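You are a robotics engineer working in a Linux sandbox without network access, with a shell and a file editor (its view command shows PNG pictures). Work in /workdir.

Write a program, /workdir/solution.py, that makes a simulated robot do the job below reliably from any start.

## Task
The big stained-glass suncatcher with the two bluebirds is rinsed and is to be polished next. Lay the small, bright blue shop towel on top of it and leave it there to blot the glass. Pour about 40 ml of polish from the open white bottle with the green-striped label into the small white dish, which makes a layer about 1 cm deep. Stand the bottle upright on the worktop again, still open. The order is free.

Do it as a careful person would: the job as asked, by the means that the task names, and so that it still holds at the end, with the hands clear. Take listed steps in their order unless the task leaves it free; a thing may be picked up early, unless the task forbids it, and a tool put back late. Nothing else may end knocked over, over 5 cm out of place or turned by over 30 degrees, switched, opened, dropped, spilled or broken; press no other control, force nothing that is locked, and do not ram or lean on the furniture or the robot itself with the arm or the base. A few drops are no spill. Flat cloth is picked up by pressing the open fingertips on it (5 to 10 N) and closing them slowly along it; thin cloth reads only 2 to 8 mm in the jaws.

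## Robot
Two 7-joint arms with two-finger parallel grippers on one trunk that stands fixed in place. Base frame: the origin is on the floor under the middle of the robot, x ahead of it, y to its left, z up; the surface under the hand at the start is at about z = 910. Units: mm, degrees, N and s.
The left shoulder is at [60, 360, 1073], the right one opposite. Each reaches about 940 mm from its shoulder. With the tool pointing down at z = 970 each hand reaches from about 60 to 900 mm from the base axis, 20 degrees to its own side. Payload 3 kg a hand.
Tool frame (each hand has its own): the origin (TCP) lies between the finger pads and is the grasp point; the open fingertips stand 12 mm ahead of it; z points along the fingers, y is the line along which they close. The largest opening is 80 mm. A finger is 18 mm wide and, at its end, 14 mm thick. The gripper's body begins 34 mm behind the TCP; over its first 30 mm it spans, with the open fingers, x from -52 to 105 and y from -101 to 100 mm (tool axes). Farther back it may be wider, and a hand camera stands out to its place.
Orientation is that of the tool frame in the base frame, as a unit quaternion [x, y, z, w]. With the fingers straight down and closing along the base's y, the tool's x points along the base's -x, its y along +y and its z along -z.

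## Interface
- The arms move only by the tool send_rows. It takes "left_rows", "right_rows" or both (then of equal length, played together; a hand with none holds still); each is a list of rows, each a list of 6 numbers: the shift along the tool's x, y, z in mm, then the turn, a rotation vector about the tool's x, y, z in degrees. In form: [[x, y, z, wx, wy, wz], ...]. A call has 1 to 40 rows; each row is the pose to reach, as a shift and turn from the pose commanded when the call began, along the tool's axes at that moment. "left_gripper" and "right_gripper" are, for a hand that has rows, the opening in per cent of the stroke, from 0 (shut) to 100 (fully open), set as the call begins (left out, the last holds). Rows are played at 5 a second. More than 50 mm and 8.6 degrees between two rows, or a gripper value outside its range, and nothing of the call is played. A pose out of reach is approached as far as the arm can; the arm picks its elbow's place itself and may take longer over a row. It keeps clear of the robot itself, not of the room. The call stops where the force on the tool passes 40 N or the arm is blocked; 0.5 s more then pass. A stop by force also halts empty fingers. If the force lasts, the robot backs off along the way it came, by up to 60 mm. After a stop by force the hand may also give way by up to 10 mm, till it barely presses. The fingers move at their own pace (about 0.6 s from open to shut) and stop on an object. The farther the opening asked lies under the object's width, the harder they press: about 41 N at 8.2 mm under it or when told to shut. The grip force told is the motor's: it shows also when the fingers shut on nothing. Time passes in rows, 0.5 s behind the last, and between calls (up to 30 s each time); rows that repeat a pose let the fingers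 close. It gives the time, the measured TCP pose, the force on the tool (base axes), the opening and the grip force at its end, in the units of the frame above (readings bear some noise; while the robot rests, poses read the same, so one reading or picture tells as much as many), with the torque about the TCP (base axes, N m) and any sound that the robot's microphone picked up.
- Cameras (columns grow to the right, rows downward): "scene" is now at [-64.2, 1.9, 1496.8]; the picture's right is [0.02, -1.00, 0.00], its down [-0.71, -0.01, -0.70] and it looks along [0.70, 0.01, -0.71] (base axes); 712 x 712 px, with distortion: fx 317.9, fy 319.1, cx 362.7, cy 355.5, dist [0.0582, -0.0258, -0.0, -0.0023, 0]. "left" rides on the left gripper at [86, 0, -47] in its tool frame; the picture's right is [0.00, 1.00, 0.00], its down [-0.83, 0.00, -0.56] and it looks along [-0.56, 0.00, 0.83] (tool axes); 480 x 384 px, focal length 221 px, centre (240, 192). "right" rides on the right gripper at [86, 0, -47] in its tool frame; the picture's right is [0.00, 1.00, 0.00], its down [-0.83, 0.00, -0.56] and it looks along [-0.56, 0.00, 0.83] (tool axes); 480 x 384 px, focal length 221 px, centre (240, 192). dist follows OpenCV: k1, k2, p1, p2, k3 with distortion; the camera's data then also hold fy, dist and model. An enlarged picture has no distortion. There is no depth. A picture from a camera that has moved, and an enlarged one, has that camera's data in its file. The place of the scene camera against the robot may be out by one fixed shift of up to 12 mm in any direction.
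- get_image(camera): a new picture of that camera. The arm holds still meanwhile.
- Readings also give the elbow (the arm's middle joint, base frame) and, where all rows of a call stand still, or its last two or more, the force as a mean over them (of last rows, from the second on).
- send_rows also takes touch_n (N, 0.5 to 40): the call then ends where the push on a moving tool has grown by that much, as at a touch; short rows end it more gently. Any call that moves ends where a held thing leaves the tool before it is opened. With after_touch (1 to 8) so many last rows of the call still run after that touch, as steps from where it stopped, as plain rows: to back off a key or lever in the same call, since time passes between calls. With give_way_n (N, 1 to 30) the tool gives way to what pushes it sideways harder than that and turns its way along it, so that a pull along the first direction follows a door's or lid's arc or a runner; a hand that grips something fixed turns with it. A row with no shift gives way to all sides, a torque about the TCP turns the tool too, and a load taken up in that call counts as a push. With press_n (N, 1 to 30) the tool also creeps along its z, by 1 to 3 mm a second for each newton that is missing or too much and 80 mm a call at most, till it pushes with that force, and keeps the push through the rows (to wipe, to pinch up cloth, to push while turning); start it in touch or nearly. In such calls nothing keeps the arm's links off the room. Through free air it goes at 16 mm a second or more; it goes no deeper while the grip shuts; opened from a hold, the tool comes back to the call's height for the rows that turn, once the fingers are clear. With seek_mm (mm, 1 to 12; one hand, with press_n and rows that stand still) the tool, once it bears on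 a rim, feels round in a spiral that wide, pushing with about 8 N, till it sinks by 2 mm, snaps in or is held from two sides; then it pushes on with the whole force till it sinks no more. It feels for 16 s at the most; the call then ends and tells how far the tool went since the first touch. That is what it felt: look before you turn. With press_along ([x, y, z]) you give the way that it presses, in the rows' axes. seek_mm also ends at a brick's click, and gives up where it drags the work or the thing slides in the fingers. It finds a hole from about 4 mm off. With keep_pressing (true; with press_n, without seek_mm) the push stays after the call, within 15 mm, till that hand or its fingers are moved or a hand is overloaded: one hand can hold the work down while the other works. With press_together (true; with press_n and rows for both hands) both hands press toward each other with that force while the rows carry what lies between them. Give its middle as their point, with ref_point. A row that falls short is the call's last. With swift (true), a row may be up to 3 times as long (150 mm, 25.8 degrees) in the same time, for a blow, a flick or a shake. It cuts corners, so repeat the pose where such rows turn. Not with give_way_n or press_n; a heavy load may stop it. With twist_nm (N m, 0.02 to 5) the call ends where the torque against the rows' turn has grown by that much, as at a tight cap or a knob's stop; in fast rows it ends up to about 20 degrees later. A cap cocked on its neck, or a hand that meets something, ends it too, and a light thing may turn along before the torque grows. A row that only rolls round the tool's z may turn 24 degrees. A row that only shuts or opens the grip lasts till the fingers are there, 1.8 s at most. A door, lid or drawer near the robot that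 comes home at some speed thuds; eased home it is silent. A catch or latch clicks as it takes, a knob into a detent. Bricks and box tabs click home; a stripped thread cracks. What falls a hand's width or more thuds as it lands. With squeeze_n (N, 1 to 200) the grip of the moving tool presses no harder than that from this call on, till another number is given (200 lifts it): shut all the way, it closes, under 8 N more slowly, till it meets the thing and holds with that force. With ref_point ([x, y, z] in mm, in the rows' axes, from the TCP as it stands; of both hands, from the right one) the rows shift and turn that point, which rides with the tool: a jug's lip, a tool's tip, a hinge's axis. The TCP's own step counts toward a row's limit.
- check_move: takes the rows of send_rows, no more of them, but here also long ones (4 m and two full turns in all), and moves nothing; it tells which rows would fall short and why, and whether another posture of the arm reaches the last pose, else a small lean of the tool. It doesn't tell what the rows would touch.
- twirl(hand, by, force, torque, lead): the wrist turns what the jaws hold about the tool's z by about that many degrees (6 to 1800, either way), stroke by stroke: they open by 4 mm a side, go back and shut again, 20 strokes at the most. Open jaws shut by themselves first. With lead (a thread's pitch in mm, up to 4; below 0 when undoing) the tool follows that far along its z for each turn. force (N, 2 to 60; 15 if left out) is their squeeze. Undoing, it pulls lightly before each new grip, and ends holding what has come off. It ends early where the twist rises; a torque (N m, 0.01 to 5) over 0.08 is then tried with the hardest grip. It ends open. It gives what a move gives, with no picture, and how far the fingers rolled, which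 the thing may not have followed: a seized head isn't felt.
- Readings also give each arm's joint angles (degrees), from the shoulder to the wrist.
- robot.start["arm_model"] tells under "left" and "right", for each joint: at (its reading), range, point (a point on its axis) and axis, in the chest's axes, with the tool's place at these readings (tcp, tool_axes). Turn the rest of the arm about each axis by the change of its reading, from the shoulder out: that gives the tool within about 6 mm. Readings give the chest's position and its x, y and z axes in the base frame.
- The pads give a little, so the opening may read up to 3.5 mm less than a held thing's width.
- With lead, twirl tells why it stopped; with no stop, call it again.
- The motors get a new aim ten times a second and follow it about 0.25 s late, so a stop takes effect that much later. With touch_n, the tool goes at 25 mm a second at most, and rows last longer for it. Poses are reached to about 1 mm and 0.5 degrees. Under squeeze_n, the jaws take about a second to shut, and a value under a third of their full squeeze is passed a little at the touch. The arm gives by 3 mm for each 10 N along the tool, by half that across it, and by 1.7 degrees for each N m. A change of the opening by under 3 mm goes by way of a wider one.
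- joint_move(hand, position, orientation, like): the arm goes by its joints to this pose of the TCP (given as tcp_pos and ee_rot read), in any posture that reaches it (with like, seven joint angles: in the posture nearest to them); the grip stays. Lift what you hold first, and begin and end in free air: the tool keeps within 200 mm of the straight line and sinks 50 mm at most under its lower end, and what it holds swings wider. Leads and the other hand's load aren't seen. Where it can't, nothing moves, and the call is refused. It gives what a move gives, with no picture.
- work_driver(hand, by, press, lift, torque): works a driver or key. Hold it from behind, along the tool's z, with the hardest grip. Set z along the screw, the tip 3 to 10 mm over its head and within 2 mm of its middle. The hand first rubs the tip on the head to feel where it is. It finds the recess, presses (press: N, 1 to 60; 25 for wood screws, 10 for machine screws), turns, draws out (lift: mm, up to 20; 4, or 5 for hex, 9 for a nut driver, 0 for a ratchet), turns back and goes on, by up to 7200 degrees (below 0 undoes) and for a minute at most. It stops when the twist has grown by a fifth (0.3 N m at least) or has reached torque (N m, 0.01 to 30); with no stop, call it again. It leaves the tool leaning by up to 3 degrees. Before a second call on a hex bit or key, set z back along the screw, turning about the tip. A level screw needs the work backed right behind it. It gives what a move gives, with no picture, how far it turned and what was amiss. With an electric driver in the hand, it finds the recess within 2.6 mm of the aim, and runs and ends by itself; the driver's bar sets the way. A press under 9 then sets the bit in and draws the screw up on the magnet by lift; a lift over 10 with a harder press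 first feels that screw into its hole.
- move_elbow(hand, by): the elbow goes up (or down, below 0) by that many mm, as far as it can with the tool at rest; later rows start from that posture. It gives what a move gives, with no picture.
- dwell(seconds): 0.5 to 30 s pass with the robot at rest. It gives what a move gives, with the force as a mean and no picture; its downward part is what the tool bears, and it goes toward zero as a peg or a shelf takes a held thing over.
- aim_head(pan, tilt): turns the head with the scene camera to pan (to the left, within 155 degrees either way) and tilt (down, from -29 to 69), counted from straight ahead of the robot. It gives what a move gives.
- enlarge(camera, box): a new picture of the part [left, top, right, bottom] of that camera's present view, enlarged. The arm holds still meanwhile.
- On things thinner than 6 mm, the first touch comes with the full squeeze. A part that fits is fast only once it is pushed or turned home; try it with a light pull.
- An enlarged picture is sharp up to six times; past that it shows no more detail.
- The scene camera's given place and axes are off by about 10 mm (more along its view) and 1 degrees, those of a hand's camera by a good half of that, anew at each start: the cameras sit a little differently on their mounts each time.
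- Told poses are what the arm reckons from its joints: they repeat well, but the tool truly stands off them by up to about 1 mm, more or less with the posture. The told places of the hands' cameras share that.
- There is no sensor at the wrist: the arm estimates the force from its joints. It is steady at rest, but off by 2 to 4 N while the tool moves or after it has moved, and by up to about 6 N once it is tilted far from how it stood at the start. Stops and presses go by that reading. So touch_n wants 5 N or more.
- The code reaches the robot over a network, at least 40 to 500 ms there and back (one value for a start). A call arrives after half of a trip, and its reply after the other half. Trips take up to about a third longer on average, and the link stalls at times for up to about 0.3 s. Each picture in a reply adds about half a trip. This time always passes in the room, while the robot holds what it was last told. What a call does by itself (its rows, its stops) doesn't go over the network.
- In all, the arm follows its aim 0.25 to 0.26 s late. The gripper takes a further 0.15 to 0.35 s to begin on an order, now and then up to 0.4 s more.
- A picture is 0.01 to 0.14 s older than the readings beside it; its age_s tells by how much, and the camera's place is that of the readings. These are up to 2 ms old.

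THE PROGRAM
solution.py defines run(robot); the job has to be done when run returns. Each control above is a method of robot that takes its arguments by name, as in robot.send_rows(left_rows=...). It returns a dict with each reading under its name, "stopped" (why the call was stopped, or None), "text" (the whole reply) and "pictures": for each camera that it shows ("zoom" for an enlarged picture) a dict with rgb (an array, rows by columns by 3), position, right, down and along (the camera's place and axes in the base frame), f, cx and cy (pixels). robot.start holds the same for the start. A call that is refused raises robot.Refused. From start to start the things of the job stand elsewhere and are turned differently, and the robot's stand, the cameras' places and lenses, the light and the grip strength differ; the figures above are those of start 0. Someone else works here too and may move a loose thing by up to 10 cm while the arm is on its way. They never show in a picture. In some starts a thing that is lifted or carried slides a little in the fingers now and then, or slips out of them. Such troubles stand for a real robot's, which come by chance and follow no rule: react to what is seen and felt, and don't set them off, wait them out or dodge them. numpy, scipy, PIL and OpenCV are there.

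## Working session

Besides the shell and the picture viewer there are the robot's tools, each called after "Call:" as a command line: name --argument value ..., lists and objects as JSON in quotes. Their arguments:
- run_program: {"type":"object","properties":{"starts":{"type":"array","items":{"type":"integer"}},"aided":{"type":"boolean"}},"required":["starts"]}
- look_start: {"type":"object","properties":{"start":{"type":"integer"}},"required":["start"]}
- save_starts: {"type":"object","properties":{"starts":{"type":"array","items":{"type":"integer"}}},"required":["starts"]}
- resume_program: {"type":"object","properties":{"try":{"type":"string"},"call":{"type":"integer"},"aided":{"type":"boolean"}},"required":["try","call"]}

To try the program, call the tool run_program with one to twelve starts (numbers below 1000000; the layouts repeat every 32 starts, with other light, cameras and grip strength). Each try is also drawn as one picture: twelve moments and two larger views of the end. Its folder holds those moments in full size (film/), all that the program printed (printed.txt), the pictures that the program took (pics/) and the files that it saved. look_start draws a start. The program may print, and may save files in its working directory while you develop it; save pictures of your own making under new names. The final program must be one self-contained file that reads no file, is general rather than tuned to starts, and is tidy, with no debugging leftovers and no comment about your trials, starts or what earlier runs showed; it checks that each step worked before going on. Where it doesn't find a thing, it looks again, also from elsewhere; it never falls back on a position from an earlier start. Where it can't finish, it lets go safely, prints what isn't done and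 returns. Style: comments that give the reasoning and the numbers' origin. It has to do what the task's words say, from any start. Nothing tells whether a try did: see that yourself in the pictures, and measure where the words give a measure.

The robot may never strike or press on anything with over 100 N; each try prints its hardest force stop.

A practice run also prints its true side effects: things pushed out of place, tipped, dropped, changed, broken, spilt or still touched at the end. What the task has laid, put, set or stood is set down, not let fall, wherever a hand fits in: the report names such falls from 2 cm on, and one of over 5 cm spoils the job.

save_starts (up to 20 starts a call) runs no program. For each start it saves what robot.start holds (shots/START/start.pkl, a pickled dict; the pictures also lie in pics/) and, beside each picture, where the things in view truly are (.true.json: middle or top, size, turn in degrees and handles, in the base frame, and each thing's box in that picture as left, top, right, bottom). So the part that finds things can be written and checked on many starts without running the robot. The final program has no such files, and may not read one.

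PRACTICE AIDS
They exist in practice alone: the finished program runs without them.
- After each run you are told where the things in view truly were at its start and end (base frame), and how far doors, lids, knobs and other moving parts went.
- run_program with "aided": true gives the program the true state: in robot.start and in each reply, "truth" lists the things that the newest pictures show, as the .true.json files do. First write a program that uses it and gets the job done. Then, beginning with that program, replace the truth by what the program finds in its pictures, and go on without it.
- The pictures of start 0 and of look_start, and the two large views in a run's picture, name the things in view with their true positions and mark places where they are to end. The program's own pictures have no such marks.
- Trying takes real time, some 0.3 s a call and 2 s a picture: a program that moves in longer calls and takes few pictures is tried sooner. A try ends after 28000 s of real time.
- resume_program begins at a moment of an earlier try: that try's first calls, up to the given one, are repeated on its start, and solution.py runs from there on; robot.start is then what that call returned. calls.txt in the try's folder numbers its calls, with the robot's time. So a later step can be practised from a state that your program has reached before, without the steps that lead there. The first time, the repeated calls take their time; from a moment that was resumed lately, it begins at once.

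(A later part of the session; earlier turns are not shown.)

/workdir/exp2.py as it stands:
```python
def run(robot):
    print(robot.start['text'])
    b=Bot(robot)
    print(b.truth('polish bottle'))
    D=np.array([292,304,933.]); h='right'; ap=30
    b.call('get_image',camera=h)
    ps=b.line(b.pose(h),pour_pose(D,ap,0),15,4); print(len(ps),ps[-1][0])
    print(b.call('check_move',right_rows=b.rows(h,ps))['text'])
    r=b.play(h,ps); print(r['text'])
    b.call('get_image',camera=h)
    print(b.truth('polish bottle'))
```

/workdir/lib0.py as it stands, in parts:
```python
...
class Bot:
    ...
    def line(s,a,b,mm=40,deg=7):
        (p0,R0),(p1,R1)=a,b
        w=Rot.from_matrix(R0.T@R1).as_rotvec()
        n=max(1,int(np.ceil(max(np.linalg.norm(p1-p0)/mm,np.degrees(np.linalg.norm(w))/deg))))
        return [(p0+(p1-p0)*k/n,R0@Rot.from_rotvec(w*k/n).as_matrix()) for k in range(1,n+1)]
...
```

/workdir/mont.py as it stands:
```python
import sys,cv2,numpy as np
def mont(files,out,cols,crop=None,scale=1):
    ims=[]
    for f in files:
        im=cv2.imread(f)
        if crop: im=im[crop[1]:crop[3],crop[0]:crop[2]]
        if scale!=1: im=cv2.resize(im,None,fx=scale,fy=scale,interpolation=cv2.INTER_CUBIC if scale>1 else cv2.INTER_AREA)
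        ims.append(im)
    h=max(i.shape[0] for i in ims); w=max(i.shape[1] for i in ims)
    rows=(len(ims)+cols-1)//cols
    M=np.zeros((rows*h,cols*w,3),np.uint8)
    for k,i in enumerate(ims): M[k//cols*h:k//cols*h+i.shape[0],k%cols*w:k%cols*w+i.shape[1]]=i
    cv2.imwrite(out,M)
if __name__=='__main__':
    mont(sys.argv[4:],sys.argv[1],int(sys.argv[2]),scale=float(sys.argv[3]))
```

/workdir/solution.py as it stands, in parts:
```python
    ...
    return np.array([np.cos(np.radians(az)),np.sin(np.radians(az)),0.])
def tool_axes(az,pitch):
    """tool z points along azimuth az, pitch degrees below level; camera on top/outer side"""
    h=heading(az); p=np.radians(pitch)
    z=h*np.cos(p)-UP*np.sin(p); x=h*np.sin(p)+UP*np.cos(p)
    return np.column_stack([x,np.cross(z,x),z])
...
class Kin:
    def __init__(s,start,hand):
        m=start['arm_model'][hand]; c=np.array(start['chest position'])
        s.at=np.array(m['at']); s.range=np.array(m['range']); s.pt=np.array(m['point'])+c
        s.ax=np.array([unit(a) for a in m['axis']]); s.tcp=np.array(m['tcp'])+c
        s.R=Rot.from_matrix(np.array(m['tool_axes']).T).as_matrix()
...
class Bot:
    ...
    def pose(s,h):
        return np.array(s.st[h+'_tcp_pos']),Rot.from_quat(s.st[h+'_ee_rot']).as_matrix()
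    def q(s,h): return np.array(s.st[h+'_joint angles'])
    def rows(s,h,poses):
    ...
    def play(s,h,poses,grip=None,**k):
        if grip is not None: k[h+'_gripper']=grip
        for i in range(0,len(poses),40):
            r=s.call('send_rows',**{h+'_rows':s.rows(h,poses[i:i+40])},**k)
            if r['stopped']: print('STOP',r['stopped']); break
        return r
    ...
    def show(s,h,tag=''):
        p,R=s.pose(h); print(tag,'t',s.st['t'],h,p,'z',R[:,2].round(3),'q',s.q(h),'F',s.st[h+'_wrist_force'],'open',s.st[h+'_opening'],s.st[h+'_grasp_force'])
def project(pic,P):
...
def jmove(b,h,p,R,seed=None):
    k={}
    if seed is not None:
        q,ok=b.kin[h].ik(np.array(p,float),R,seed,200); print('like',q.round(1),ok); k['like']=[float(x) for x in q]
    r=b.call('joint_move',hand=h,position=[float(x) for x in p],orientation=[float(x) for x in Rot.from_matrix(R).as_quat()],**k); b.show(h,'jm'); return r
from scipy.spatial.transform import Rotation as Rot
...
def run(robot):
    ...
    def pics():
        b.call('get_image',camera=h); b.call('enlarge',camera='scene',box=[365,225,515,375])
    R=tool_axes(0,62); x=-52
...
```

View /workdir/v/a.png

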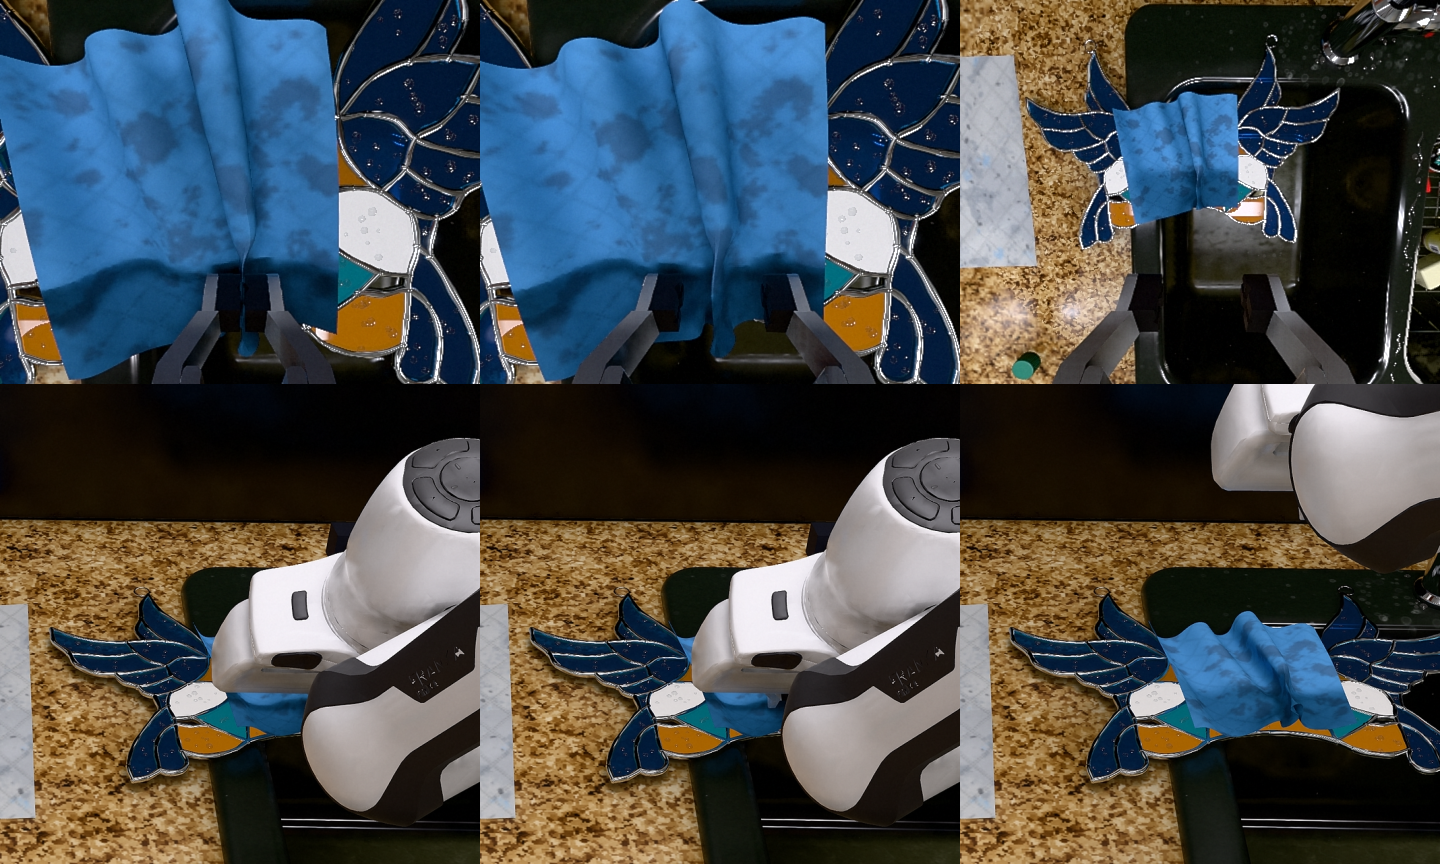

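```bash
cd /workdir; python3 -c "
from mont import mont
import cv2,numpy as np
ims=[]
for s in range(0,12):
    im=cv2.imread(f'shots/{s}/pics/000_left.png')[240:384]
    im=(255*(im/255.)**.6).astype(np.uint8)
    for x in (120,360): cv2.line(im,(x,0),(x,143),(0,0,255),1)
    cv2.line(im,(0,30),(479,30),(0,0,255),1)
    ims.append(im)
cv2.imwrite('v/a.png',np.vstack([np.hstack(ims[i:i+3]) for i in range(0,12,3)]))
"
```

```text
(no output)
```

View /workdir/v/a.png

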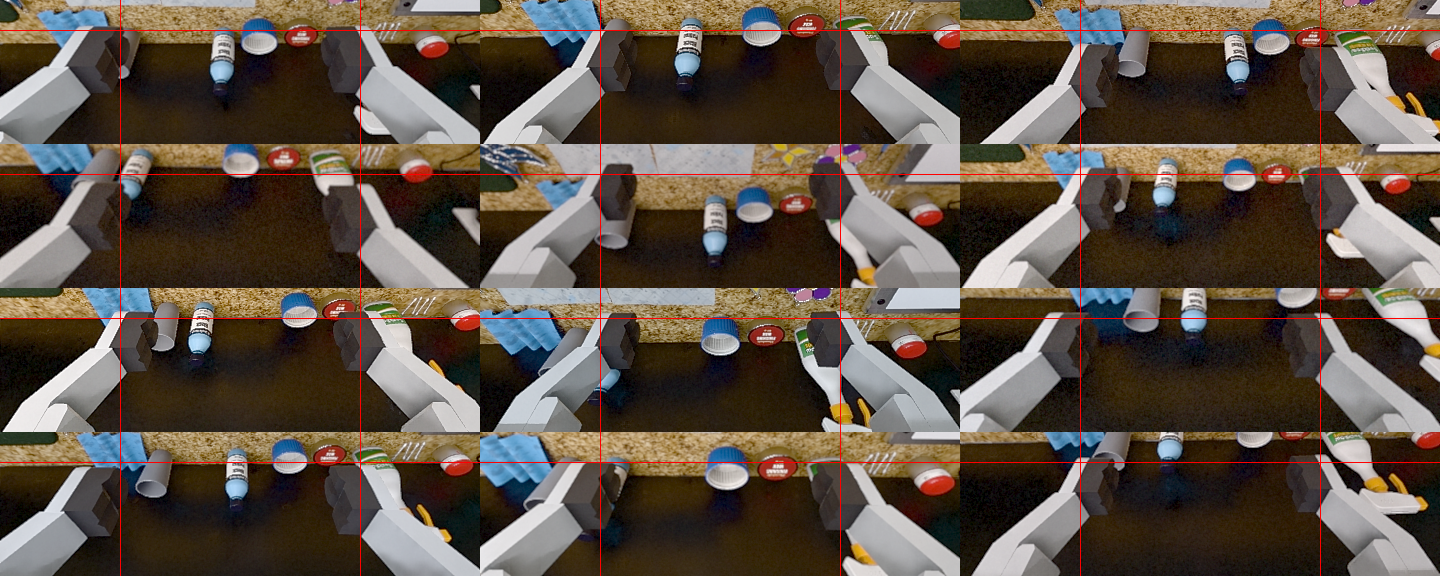

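```bash
mkdir -p /workdir/src; cd /workdir/src; cat > 10_base.py <<'E'
import cv2
import numpy as np
from scipy.ndimage import gaussian_filter1d
from scipy.optimize import least_squares, minimize
from scipy.spatial.transform import Rotation

# Units are mm, degrees and N; places are in the base frame unless said otherwise.
TOP = 910.0                      # the worktop, from the job's description
UP = np.array([0.0, 0.0, 1.0])
HANDS = ("left", "right")


class Trouble(Exception):
    """A step did not work; the text says which."""


# ---------------------------------------------------------------- geometry

def unit(v):
    return v / np.linalg.norm(v, axis=-1, keepdims=True)


def at_height(xy, z):
    xy = np.asarray(xy, float)[..., :2]
    return np.concatenate([xy, np.broadcast_to(z, xy.shape[:-1])[..., None]], -1)


def heading(azimuth):
    a = np.radians(azimuth)
    return np.stack([np.cos(a), np.sin(a), 0 * a], -1)


def azimuth_of(v):
    return np.degrees(np.arctan2(v[..., 1], v[..., 0]))


def wrap(angle):
    return (angle + 180) % 360 - 180


def tool_axes(azimuth, pitch):
    """Tool axes (columns): fingers point along the azimuth, pitch degrees below level, and
    close level. The camera rides above them and looks 34 degrees more steeply."""
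    azimuth, pitch = np.broadcast_arrays(azimuth, pitch)
    p = np.radians(pitch)[..., None]
    x = heading(azimuth) * np.sin(p) + UP * np.cos(p)
    z = heading(azimuth) * np.cos(p) - UP * np.sin(p)
    return np.stack([x, np.cross(z, x), z], -1)


def turn(rotvec):
    return Rotation.from_rotvec(rotvec, degrees=True).as_matrix()


def turn_between(a, b):
    """Rotation vector from axes a to axes b, in a's axes."""
    return Rotation.from_matrix(a.T @ b).as_rotvec(degrees=True)


def straight(start, end, mm, deg):
    """Poses (place, axes) on the straight way from start to end, in steps of at most mm and deg."""
    w = turn_between(start[1], end[1])
    n = int(np.ceil(max(np.linalg.norm(end[0] - start[0]) / mm, np.linalg.norm(w) / deg, 1)))
    return [(start[0] + (end[0] - start[0]) * k / n, start[1] @ turn(w * k / n))
            for k in range(1, n + 1)]


def circle(radius, n=48):
    return radius * heading(np.arange(n) * 360 / n)


# ---------------------------------------------------------------- cameras

class View:
    """A picture with its camera. fix is the mount's error: shift and turn in camera axes."""

    def __init__(self, picture, camera, fix=np.zeros(6)):
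        self.picture, self.camera = picture, camera
        self.rgb = picture["rgb"].astype(np.float32)
        told = np.column_stack([picture[k] for k in ("right", "down", "along")])
        self.told = np.array(picture["position"], float), Rotation.from_matrix(told).as_matrix()
        self.matrix = np.array([[picture["f"], 0, picture["cx"]],
                                [0, picture.get("fy", picture["f"]), picture["cy"]], [0, 0, 1]])
        self.dist = np.array(picture.get("dist", np.zeros(5)), float)
        self.mount(fix)

    def mount(self, fix):
        place, axes = self.told
        self.place, self.axes = place + axes @ fix[:3], axes @ turn(fix[3:])
        return self

    def depth(self, points):
        return (points - self.place) @ self.axes[:, 2]

    def project(self, points):
        """Pixels of points; those behind or far beside the camera land outside the picture."""
        d = (points - self.place) @ self.axes
        xy = d[..., :2] / np.maximum(d[..., 2:], 1e-3)
        x, y = np.moveaxis(np.clip(xy, -20, 20), -1, 0)
        if self.dist.any():
            k1, k2, p1, p2, k3 = self.dist
            r2 = np.minimum(x * x + y * y, 2.5)      # the lens model holds only inside the picture
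            g = 1 + r2 * (k1 + r2 * (k2 + r2 * k3))
            x, y = (x * g + 2 * p1 * x * y + p2 * (r2 + 2 * x * x),
                    y * g + 2 * p2 * x * y + p1 * (r2 + 2 * y * y))
        return np.stack([x, y], -1) * self.matrix.diagonal()[:2] + self.matrix[:2, 2]

    def on_plane(self, pixels, z):
        """Where the rays of these pixels meet the level plane at z."""
        xy = cv2.undistortPoints(np.array(pixels, float).reshape(-1, 1, 2), self.matrix, self.dist)
        rays = np.c_[xy[:, 0], np.ones(len(xy))] @ self.axes.T
        points = self.place + rays * (z - self.place[2]) / rays[:, 2:]
        return points.reshape(np.shape(pixels)[:-1] + (3,))

    def shows(self, points, border=0):
        uv = self.project(points)
        return ((uv >= border) & (uv <= np.array(self.rgb.shape[1::-1]) - 1 - border)).all(-1)

    def sample(self, image, points):
        """Values of an image of this view at a 2D array of points; NaN outside the picture."""
        uv = self.project(points).astype(np.float32)
        return cv2.remap(image, uv, None, cv2.INTER_LINEAR, borderValue=(np.nan,) * 3)


def level_grid(middle, half, step, z):
    """Square of points on a level plane: rows run along x, columns along y."""
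    steps = np.arange(-half, half + step / 2, step)
    return at_height(np.stack(np.meshgrid(steps, steps, indexing="ij"), -1) + middle[:2], z)


def match_worktop(a, b, middle):
    """Pixel pairs of two views that show the same speckles of the granite near middle."""
    grid = level_grid(middle, 240, 1.0, TOP)
    maps = []
    for view in (a, b):
        grey = view.sample(np.log(view.rgb.mean(2) + 10), grid)
        seen = np.isfinite(grey)
        grey = np.where(seen, grey, 0).astype(np.float32)
        # Speckles are 2 to 8 mm wide; the band pass drops grain, shading and glare.
        maps.append((cv2.GaussianBlur(grey, None, 1.2) - cv2.GaussianBlur(grey, None, 5), seen))
    (first, seen_a), (second, seen_b) = maps
    half, reach = 20, 45             # reach covers the stated mount errors at this distance
    pairs = []
    for i in range(half + reach, len(grid) - half - reach, 30):
        for j in range(half + reach, len(grid) - half - reach, 30):
            patch = np.s_[i - half:i + half + 1, j - half:j + half + 1]
            if not (seen_a[patch].all() and seen_b[patch].all()):
                continue
            area = second[i - half - reach:i + half + reach + 1, j - half - reach:j + half + reach + 1]
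            fit = cv2.matchTemplate(area, first[patch], cv2.TM_CCOEFF_NORMED)
            r, c = np.unravel_index(fit.argmax(), fit.shape)
            if fit[r, c] > 0.6 and 0 < min(r, c) and max(r, c) < 2 * reach:
                shift = [r + peak_offset(fit[r - 1:r + 2, c]), c + peak_offset(fit[r, c - 1:c + 2])]
                pairs.append([grid[i, j], grid[i, j] + np.r_[np.array(shift) - reach, 0]])
    pairs = np.array(pairs).reshape(-1, 2, 3)
    return a.project(pairs[:, 0]), b.project(pairs[:, 1])


def peak_offset(three):
    """Place of a parabola's peak through three values, from the middle one."""
    return 0.5 * (three[0] - three[2]) / min(three[0] - 2 * three[1] + three[2], -1e-9)


def fit_mounts(hand_views, scene_view, middle):
    """Mount errors (hand camera, scene camera) that make all views agree on the granite."""
    views = hand_views + [scene_view]
    links = [(a, b, *match_worktop(a, b, middle)) for k, a in enumerate(views) for b in views[k + 1:]]
    links = [link for link in links if len(link[2]) >= 6]
    if sum(b is not scene_view for _, b, _, _ in links) < 3:
        raise Trouble("the hand camera's views of the worktop do not match")
    spread = np.repeat([5, 0.6, 12, 1.0], 3)         # the stated sizes of the mount errors

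    def misfit(fix):
        for view in views:
            view.mount(fix[6:] if view is scene_view else fix[:6])
        gaps = [(a.on_plane(pa, TOP) - b.on_plane(pb, TOP))[:, :2].ravel() for a, b, pa, pb in links]
        return np.concatenate(gaps + [fix / spread])

    fix = least_squares(misfit, np.zeros(12), loss="soft_l1", x_scale=spread).x
    fix = least_squares(misfit, fix, loss="cauchy", x_scale=spread).x
    if np.median(np.abs(misfit(fix))) > 1.5:
        raise Trouble("the cameras do not agree on the worktop")
    return fix[:6], fix[6:]

E
cat > 20_arm.py <<'E'

# ---------------------------------------------------------------- the arms

class Arm:
    """Kinematics of one arm, for many postures at once (q has one posture per row)."""

    def __init__(self, start, hand):
        model, chest = start["arm_model"][hand], np.array(start["chest position"])
        self.side = 1 if hand == "left" else -1
        self.zero = np.array(model["at"])
        self.low, self.high = np.array(model["range"]).T
        self.points, self.axes = np.array(model["point"]) + chest, unit(np.array(model["axis"]))
        self.tcp = np.array(model["tcp"]) + chest
        self.tool = Rotation.from_matrix(np.array(model["tool_axes"]).T).as_matrix()
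        self.cross = np.array([np.cross(np.eye(3), a) for a in self.axes])
        self.shoulder = self.points[0]

    def forward(self, q):
        """TCP, tool axes, and each joint's point and axis."""
        rot, shift = np.tile(np.eye(3), (len(q), 1, 1)), np.zeros((len(q), 3))
        points, axes = np.empty((2, len(q), 7, 3))
        angles = np.radians(q - self.zero)[:, :, None, None]
        for i, k in enumerate(self.cross):
            points[:, i], axes[:, i] = rot @ self.points[i] + shift, rot @ self.axes[i]
            rot = rot @ (np.eye(3) + np.sin(angles[:, i]) * k + (1 - np.cos(angles[:, i])) * (k @ k))
            shift = points[:, i] - rot @ self.points[i]
        return rot @ self.tcp + shift, rot @ self.tool, points, axes

    def follow(self, q, place, tool, rounds=4):
        """Postures that reach a pose with the least joint motion from q, which is how the arm
        follows rows, and whether they reach it (to 1.5 mm and 0.3 degrees)."""
        for _ in range(rounds):
            tcp, now, points, axes = self.forward(q)
            error = np.c_[(place - tcp) / 300, Rotation.from_matrix(tool @ now.swapaxes(1, 2)).as_rotvec()]
            jt = np.concatenate([np.cross(axes, tcp[:, None] - points) / 300, axes], 2)
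            step = (jt @ np.linalg.solve(jt.swapaxes(1, 2) @ jt + 1e-3 * np.eye(6), error[..., None]))[..., 0]
            step *= np.minimum(1, 0.35 / (np.abs(step).max(1, keepdims=True) + 1e-9))
            q = np.clip(q + np.degrees(step), self.low, self.high)
        return q, np.abs(error).max(1) < 5e-3

    def seed(self, place, azimuth, swivel):
        """Rough elbow-up postures for a tool that points down at place, camera toward azimuth."""
        reach = azimuth_of(place - self.shoulder)
        roll = (self.side * (azimuth + 180 - reach) - self.low[6]) % 360 + self.low[6]
        q = np.broadcast_arrays(-self.side * reach - swivel, 0, swivel, 120, 0, 60, roll)
        return np.clip(np.column_stack([np.atleast_1d(j) for j in q]), self.low, self.high)

    def joint_room(self, q):
        return np.minimum(q - self.low, self.high - q).min(1)

    # Balls round the shoulder and column (4), upper arm and elbow (3), forearm and wrist (5) and
    # hand (3). Joint housings bulge by about 130 mm along their axes.
    RADII = np.array([65, 65, 75, 80, 70, 65, 65, 80, 60, 60, 55, 60, 45, 45, 25.0])

    def balls(self, q):
        tcp, tool, points, axes = self.forward(q)
        shoulder, elbow, wrist = points[:, 1], points[:, 3], points[:, 4]
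        x, y, z = np.moveaxis(tool, -1, 0)
        return np.stack([
            shoulder + 65 * axes[:, 1], shoulder - 65 * axes[:, 1], shoulder - 120 * UP, shoulder - 240 * UP,
            (shoulder + points[:, 2]) / 2, elbow + 55 * axes[:, 3], elbow - 55 * axes[:, 3],
            (elbow + wrist) / 2, wrist + 70 * axes[:, 5], wrist - 70 * axes[:, 5], tcp - 237 * z, tcp - 147 * z,
            tcp - 67 * z + 65 * y, tcp - 67 * z - 65 * y, tcp - 47 * z + 86 * x], 1)


def gap_between(balls, radii, others, other_radii):
    """Smallest gap, per posture, between two sets of balls."""
    apart = np.linalg.norm(balls[:, :, None] - others[:, None], axis=-1)
    return (apart - radii[:, None] - other_radii).min((1, 2))


class Rig:
    """The robot, with poses in the base frame and pictures as corrected Views."""

    def __init__(self, robot):
        self.robot, self.read = robot, dict(robot.start)
        self.arms = {hand: Arm(robot.start, hand) for hand in HANDS}
        self.fix = {camera: np.zeros(6) for camera in HANDS + ("scene",)}
        self.lens = {camera: View(picture, camera) for camera, picture in robot.start["pictures"].items()}

    def call(self, name, **arguments):
        try:
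            reply = getattr(self.robot, name)(**arguments)
        except self.robot.Refused as why:
            raise Trouble(f"{name} was refused ({why})") from why
        self.read.update(reply)
        return reply

    def pose(self, hand):
        return (np.array(self.read[hand + "_tcp_pos"]),
                Rotation.from_quat(self.read[hand + "_ee_rot"]).as_matrix())

    def joints(self, hand):
        return np.array([self.read[hand + "_joint angles"]])

    def opening(self, hand):
        return self.read[hand + "_opening"]

    def rows(self, hand, poses):
        place, axes = self.pose(hand)
        return [np.r_[axes.T @ (p - place), turn_between(axes, a)].tolist() for p, a in poses]

    def reachable(self, hand, poses):
        reply = self.call("check_move", **{hand + "_rows": self.rows(hand, poses)})
        return "fall short" not in reply["text"]

    def move(self, hand, *poses, mm=40, deg=7, grip=None, touch=None):
        """Go through the poses in straight lines, at mm and deg per row. With touch (N) the move
        may end early, and tells whether it did; any other stop is a Trouble."""
        way = [self.pose(hand)]
        for pose in poses:
            way += straight(way[-1], pose, mm, deg)
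        extra = {} if grip is None else {hand + "_gripper": grip}
        if touch:
            extra["touch_n"] = touch
        for k in range(1, len(way), 40):
            stopped = self.call("send_rows", **{hand + "_rows": self.rows(hand, way[k:k + 40])}, **extra)["stopped"]
            if stopped and touch:
                return True
            if stopped:
                raise Trouble(f"the {hand} arm was stopped ({stopped})")
        place, axes = self.pose(hand)
        if np.linalg.norm(place - way[-1][0]) > 8 or np.linalg.norm(turn_between(axes, way[-1][1])) > 3:
            raise Trouble(f"the {hand} hand did not reach its pose")
        return False

    def shift(self, hand, by, **how):
        place, axes = self.pose(hand)
        return self.move(hand, (place + by, axes), **how)

    def swing(self, hand, place, axes, posture):
        """Go to a pose by the joints, in the posture given."""
        reply = self.call("joint_move", hand=hand, position=place.tolist(), like=np.ravel(posture).tolist(),
                          orientation=Rotation.from_matrix(axes).as_quat().tolist())
        if reply["stopped"] or np.linalg.norm(self.pose(hand)[0] - place) > 8:
            raise Trouble(f"the {hand} arm did not reach its posture ({reply['stopped']})")

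    def grip(self, hand, percent):
        # 1.2 s of rows cover the gripper's delay and stroke.
        self.call("send_rows", **{hand + "_rows": [[0] * 6] * 6, hand + "_gripper": percent})

    def look(self, camera):
        picture = self.call("get_image", camera=camera)["pictures"][camera]
        self.lens[camera] = View(picture, camera, self.fix[camera])
        return self.lens[camera]

    def close_up(self, view, points):
        """Enlarged picture round the points; the camera must not have moved since the view."""
        uv = view.project(points).reshape(-1, 2)
        size = np.array(view.rgb.shape[1::-1])
        low = np.clip(np.floor(uv.min(0)), 0, size - 40)
        high = np.clip(np.ceil(uv.max(0)), low + 40, size)
        picture = self.call("enlarge", camera=view.camera, box=[int(v) for v in (*low, *high)])["pictures"]["zoom"]
        return View(picture, view.camera, self.fix[view.camera])

E
cd ..; cat > dbg.py <<'E'

import pickle
_LOG=[]
def truth(rig,name):
    return next((t for t in rig.read.get('truth',[]) if t['name']==name),None)
def keep(rig,tag,view,**k):
    _LOG.append(dict(tag=tag,pic=view.picture,camera=view.camera,fix=rig.fix[view.camera].copy(),read={a:b for a,b in rig.read.items() if a not in('pictures','text','arm_model')},**k))
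    return view
def flush():
    pickle.dump(_LOG,open('log.pkl','wb'))
E
cat > exp6.py <<'E'
def run(robot):
    try: go(Rig(robot))
    finally: flush()
def go(rig):
    B=np.array(truth(rig,'polish bottle')['centre']); D=np.array(truth(rig,'polish dish')['centre'])
    for hand in HANDS:
        s=rig.arms[hand].side
        rig.move(hand,(np.array([400,rig.pose(hand)[0][1],1300.]),tool_axes(180,90)),(np.array([380,s*600,1330.]),tool_axes(180,90)))
    for hand,mid in (('left',np.array([430,300,TOP])),('right',np.array([430,60,TOP]))):
        s=rig.arms[hand].side
        sv=rig.look('scene'); keep(rig,'scene',sv)
        sz=keep(rig,'scenezoom',rig.close_up(sv,level_grid(mid,240,240,TOP)))
        views=[]
        for az,pitch,off in ((180,56,(0,0)),(180+s*70,70,(0,0)),(180-s*70,70,(0,0)),(180,90,(0,0))):
            R=tool_axes(az,pitch); along=R@[-.562,0,.827]
            cam=mid-along*(1260-TOP)/-along[2]*np.array([.8,.8,1])
            rig.move(hand,(cam-R@[86,0,-47],R)); print(rig.pose(hand)[0],rig.joints(hand))
            views.append(keep(rig,'cal',rig.look(hand)))
        f,g=fit_mounts(views,sz,mid); print(hand,f.round(2),g.round(2)); rig.fix[hand]=f; rig.fix['scene']=g
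        if hand=='left':
            for name,C,zc in (('bottle',B,1020),('dish',D,935)):
                for az,pitch,d in ((180,56,1200-zc),(180,85,1200-zc)):
                    R=tool_axes(az,pitch); along=R@[-.562,0,.827]
                    cam=at_height(C,zc)-along*d/-along[2]
                    try: rig.move(hand,(cam-R@[86,0,-47],R))
                    except Trouble as e: print(e)
                    v=keep(rig,name,rig.look(hand))
                    keep(rig,name+'zoom',rig.close_up(v,np.r_[at_height(C[:2]+circle(55)[:,:2],905),at_height(C[:2]+circle(55 if name=='dish' else 25)[:,:2],960 if name=='dish' else 1065)]))
        rig.move(hand,(np.array([380,s*600,1330.]),tool_axes(180,90)))
    sv=rig.look('scene')
    for name,C in (('bottle',B),('dish',D)):
        keep(rig,name+'scene',rig.close_up(sv,np.r_[at_height(C[:2]+circle(55)[:,:2],905),at_height(C[:2]+circle(55 if name=='dish' else 25)[:,:2],960 if name=='dish' else 1065)]))
E
cat src/10_base.py src/20_arm.py dbg.py exp6.py > solution.py
```

```text
(no output)
```

Call:
run_program --starts '[9]' --aided true

```text
start 9: the program ran to its end; ended at 58 s after 39 calls; force stops 0; side effects: none; picture: runs/013_start9/film.png
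truly, at the start (base frame, mm): shop towel middle [911.0, -14.0, 919.0], its own corners [[841.0, 64.0, 916.0], [846.0, -98.0, 922.0], [984.0, -77.0, 937.0], [981.0, 60.0, 925.0]], 82% lying open; bluebird suncatcher middle [713.0, -232.0, 923.0], turned -88.0 degrees; polish bottle middle [493.0, 253.0, 984.0], turned -56.0 degrees; polish dish middle [467.0, 368.0, 933.0], turned -35.0 degrees; granite worktop top [630.0, 572.0, 910.0], turned -90.0 degrees; polish bottle cap middle [400.0, 0.0, 918.0], turned -90.0 degrees; stained paper towel middle [685.0, 95.0, 911.0], its own corners [[543.0, 205.0, 910.0], [549.0, -22.0, 911.0], [827.0, -15.0, 912.0], [821.0, 212.0, 911.0]], 100% lying open; fresh paper towel middle [877.0, -150.0, 1393.0], its own corners [[859.0, -37.0, 1289.0], [858.0, -263.0, 1289.0], [945.0, -263.0, 1446.0], [945.0, -37.0, 1446.0]], 42% lying open; stained paper towel middle [690.0, 332.0, 911.0], its own corners [[554.0, 449.0, 910.0], [548.0, 222.0, 910.0], [826.0, 214.0, 911.0], [832.0, 442.0, 910.0]], 100% lying open; mixer tap spout middle [752.0, -425.0, 1188.0], turned to 0.0 degrees (shut 0.0, open 60.0); heart suncatcher middle [593.0, 520.0, 912.0], turned -82.0 degrees; towel unit drawer middle [514.0, 80.0, 788.0], slid to 0.0 (shut 0.0, open 475.0)
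truly, at the end (base frame, mm): shop towel middle [911.0, -14.0, 919.0], its own corners [[841.0, 64.0, 916.0], [846.0, -98.0, 922.0], [984.0, -77.0, 937.0], [981.0, 60.0, 925.0]], 82% lying open; bluebird suncatcher middle [713.0, -232.0, 923.0], turned -88.0 degrees; polish bottle middle [493.0, 253.0, 984.0], turned -56.0 degrees; polish dish middle [467.0, 368.0, 933.0], turned -35.0 degrees; granite worktop top [630.0, 572.0, 910.0], turned -90.0 degrees; mixer tap spout middle [752.0, -425.0, 1188.0], turned to 0.0 degrees (shut 0.0, open 60.0); bottle cap middle [536.0, -758.0, 939.0], turned -152.0 degrees
truly, parts that move: mixer tap spout turns from 0 (shut) to 60 (open) degrees: 0 at the start, 0 to 0 on the way, 0 at the end; towel unit drawer slides from 0 (shut) to 475 (open) mm: 0 at the start, 0 to 0 on the way, 0 at the end; supply unit drawer slides from 0 (shut) to 475 (open) mm: 0 at the start, 0 to 0 on the way, 0 at the end
[ 474.6  299.6 1173.6] [[  5.2  -2.5   1.1 104.4   3.8 112.    6.8]]
[ 428.3  295.  1185.9] [[ -4.1 -30.3   3.3 131.6  20.4  86.4  65.8]]
[ 427.5  305.5 1186.8] [[ 18.8 -26.8  -1.3 127.7 -16.3  91.5 -51.2]]
[ 326.2  299.5 1212.4] [[  5.6 -52.1   4.5 141.2   3.3  90.9   9.1]]
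left [ 6.58  2.16 13.46  0.03 -0.06  0.9 ] [ 4.07  6.01 -4.05 -0.72  0.5   0.59]
[ 473.6   60.2 1173.6] [[ 36.   25.2   2.   68.4  20.8 112.9  41.6]]
[ 428.8   66.3 1184.9] [[ 41.2  -5.3   2.5 111.   20.1  67.1 107.2]]
[ 427.3   53.4 1187.4] [[ 46.3  12.    5.3  83.5  -7.2 103.5 -19.3]]
[ 326.2   60.6 1213.4] [[ 47.3 -11.6   9.4 110.4   1.7  81.2  56.7]]
right [-1.08 -3.25 -3.33 -0.52  0.17 -0.09] [  9.63   2.52 -11.37  -0.77   0.36   0.33]
```

```bash
cd /workdir; ls runs/013_start9; cat > t3.py <<'E'
exec(open('src/10_base.py').read())
import pickle
np.set_printoptions(precision=2,suppress=True,linewidth=150)
L=pickle.load(open('runs/013_start9/log.pkl','rb'))
for hand,mid in (('left',np.array([430,300,TOP])),('right',np.array([430,60,TOP]))):
    views=[View(e['pic'],hand) for e in L if e['tag']=='cal' and e['camera']==hand]
    links=[(a,b,*match_worktop(a,b,mid)) for k,a in enumerate(views) for b in views[k+1:]]
    print([len(l[2]) for l in links])
    f0=views[0].matrix[0,0]
    for free in ([0,0,0,0],[1,0,0,0],[0,1,0,0],[0,0,1,0],[1,1,1,0],[1,1,1,1]):
        def mis(x,raw=False):
            for v in views:
                v.mount(x[:6]); v.matrix[0,0]=v.matrix[1,1]=f0*(1+x[6]*free[0]/100); v.dist=np.array([x[7]*free[1]/100,0,0,0,0]); v.matrix[:2,2]=np.array([240,192])+x[9:11]*free[3]
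            z=TOP+x[8]*free[2]
            g=np.concatenate([(a.on_plane(pa,z)-b.on_plane(pb,z))[:,:2].ravel() for a,b,pa,pb in links])
            return g if raw else np.r_[g,x/100]
        x=least_squares(mis,np.zeros(11),loss='soft_l1',f_scale=.5).x
        print(hand,free,x,np.median(np.abs(mis(x,True))).round(3))
E
python3 t3.py
```

```text
calls.txt
film
film.png
log.pkl
pics
printed.txt
solution.py
[113, 111, 104, 102, 109, 106]
left [0, 0, 0, 0] [ 6.39  2.64 15.61  0.13 -0.04  0.89  0.    0.    0.    0.    0.  ] 0.24
left [1, 0, 0, 0] [ 6.4   2.42 13.79  0.1  -0.04  0.88  0.61  0.    0.    0.    0.  ] 0.23
left [0, 1, 0, 0] [ 6.48  3.09 15.1   0.21 -0.06  0.9   0.    1.19  0.    0.    0.  ] 0.272
left [0, 0, 1, 0] [ 6.22  2.55 19.34  0.12 -0.03  0.85  0.    0.    1.02  0.    0.  ] 0.259
left [1, 1, 1, 0] [   1.3    -1.48  235.51   -0.04   -1.11  -23.72 6009.17    0.23   67.5     0.      0.  ] 0.105
left [1, 1, 1, 1] [   6.25   -2.15    0.85   -0.18   -1.19   -0.22 -100.      0.     67.75    0.61   17.77] 0.054
[126, 129, 119, 131, 129, 128]
right [0, 0, 0, 0] [-1.1  -2.89 -1.61 -0.45  0.17 -0.07  0.    0.    0.    0.    0.  ] 0.129
right [1, 0, 0, 0] [-1.09 -2.82 -1.01 -0.44  0.17 -0.07 -0.18  0.    0.    0.    0.  ] 0.131
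right [0, 1, 0, 0] [-1.02 -2.14 -2.25 -0.33  0.15 -0.04  0.    2.19  0.    0.    0.  ] 0.166
right [0, 0, 1, 0] [-1.09 -2.89  0.96 -0.46  0.17 -0.06  0.    0.    0.78  0.    0.  ] 0.111
right [1, 1, 1, 0] [ -15.69   18.97   -8.38    1.5     4.86  -72.41 5342.3     0.74   63.99    0.      0.  ] 0.33
right [1, 1, 1, 1] [ -16.2    18.88  -10.14   -2.47    0.81  -77.67 4602.16  456.61   64.16 -972.72   36.8 ] 0.335
```

```bash
cd /workdir; cat > t3.py <<'E'
exec(open('src/10_base.py').read())
import pickle
np.set_printoptions(precision=2,suppress=True,linewidth=150)
L=pickle.load(open('runs/013_start9/log.pkl','rb'))
st=pickle.load(open('shots/9/start.pkl','rb'))
def solve(views,mid,free=(0,0,0)):
    links=[(a,b,*match_worktop(a,b,mid)) for k,a in enumerate(views) for b in views[k+1:]]
    links=[l for l in links if len(l[2])>5]
    f0=220.8
    def mis(x,raw=False):
        for v in views:
            v.mount(x[:6]); v.matrix[0,0]=v.matrix[1,1]=f0*(1+x[6]*free[0]/100); v.dist=np.array([x[7]*free[1]/100,0,0,0,0])
        z=TOP+x[8]*free[2]
        g=np.concatenate([(b.project(a.on_plane(pa,z))-pb).ravel() for a,b,pa,pb in links])
        return g if raw else np.r_[g,x/100]
    x=least_squares(mis,np.zeros(9),loss='soft_l1',f_scale=.3).x
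    print(len(links),free,x,np.median(np.abs(mis(x,True))).round(3))
for hand,mid in (('left',np.array([430,300,TOP])),('right',np.array([430,60,TOP]))):
    g=lambda tags:[View(e['pic'],hand) for e in L if e['tag'] in tags and e['camera']==hand]
    solve(g(['cal']),mid)
    solve(g(['cal'])+[View(st['pictures'][hand],hand)],mid+[80,0,0])
    if hand=='left':
        for fr in((0,0,0),(1,0,0),(0,1,0),(1,1,1)): solve(g(['cal','bottle','dish']),mid,fr)
from mont import mont
cv2.imwrite('v/a.png',np.hstack([[e for e in L if e['tag']=='cal' and e['camera']==h][0]['pic']['rgb'][192:,:,::-1] for h in HANDS]))
E
python3 t3.py
```

```text
6 (0, 0, 0) [ 6.63  2.49 12.54  0.08 -0.08  0.96  0.    0.    0.  ] 0.133
10 (0, 0, 0) [5.83 2.31 9.99 0.05 0.09 0.43 0.   0.   0.  ] 0.155
28 (0, 0, 0) [ 6.24  1.6  10.2  -0.06  0.03  0.42  0.    0.    0.  ] 0.185
28 (1, 0, 0) [ 6.23  1.42  9.05 -0.09  0.03  0.42  0.44  0.    0.  ] 0.174
28 (0, 1, 0) [ 6.19  1.46 10.53 -0.08  0.04  0.42 -0.   -0.19  0.  ] 0.183
28 (1, 1, 1) [ 6.21  1.37  9.34 -0.1   0.03  0.42  0.38 -0.09  0.02] 0.176
6 (0, 0, 0) [-1.   -3.03 -3.13 -0.48  0.15 -0.04  0.    0.    0.  ] 0.065
10 (0, 0, 0) [-1.17 -3.3  -2.85 -0.52  0.19 -0.33  0.    0.    0.  ] 0.078
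```

View /workdir/v/a.png

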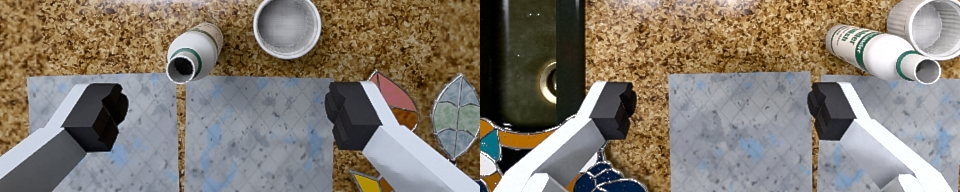

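```bash
cd /workdir; cat > t4.py <<'E'
exec(open('src/10_base.py').read())
import pickle
L=pickle.load(open('runs/013_start9/log.pkl','rb'))
fx=np.array([6.2,1.5,10,-.06,.03,.42])
def draw(v,C,circ,scale=1.5):
    im=cv2.resize(v.rgb.astype(np.uint8)[:,:,::-1],None,fx=scale,fy=scale,interpolation=cv2.INTER_CUBIC)
    for r,z in circ:
        for p in (v.project(at_height(C,TOP+z)+circle(r,60))+.0)*scale: cv2.circle(im,(int(p[0]*16),int(p[1]*16)),14,(0,0,255),-1,cv2.LINE_AA,4)
    return im
B=np.array([493,253]);D=np.array([467,368])
ims=[draw(View(e['pic'],'left',fx),B,[(14,148),(12,148),(16.5,130),(26,100),(26,2)]) for e in L if e['tag']=='bottlezoom']
ims2=[draw(View(e['pic'],'left',fx),D,[(44.5,44),(40.5,46),(36,5),(41,1)]) for e in L if e['tag']=='dishzoom']
cv2.imwrite('v/a.png',np.vstack([np.hstack(ims),np.hstack(ims2)]))
E
python3 t4.py
```

```text
(no output)
```

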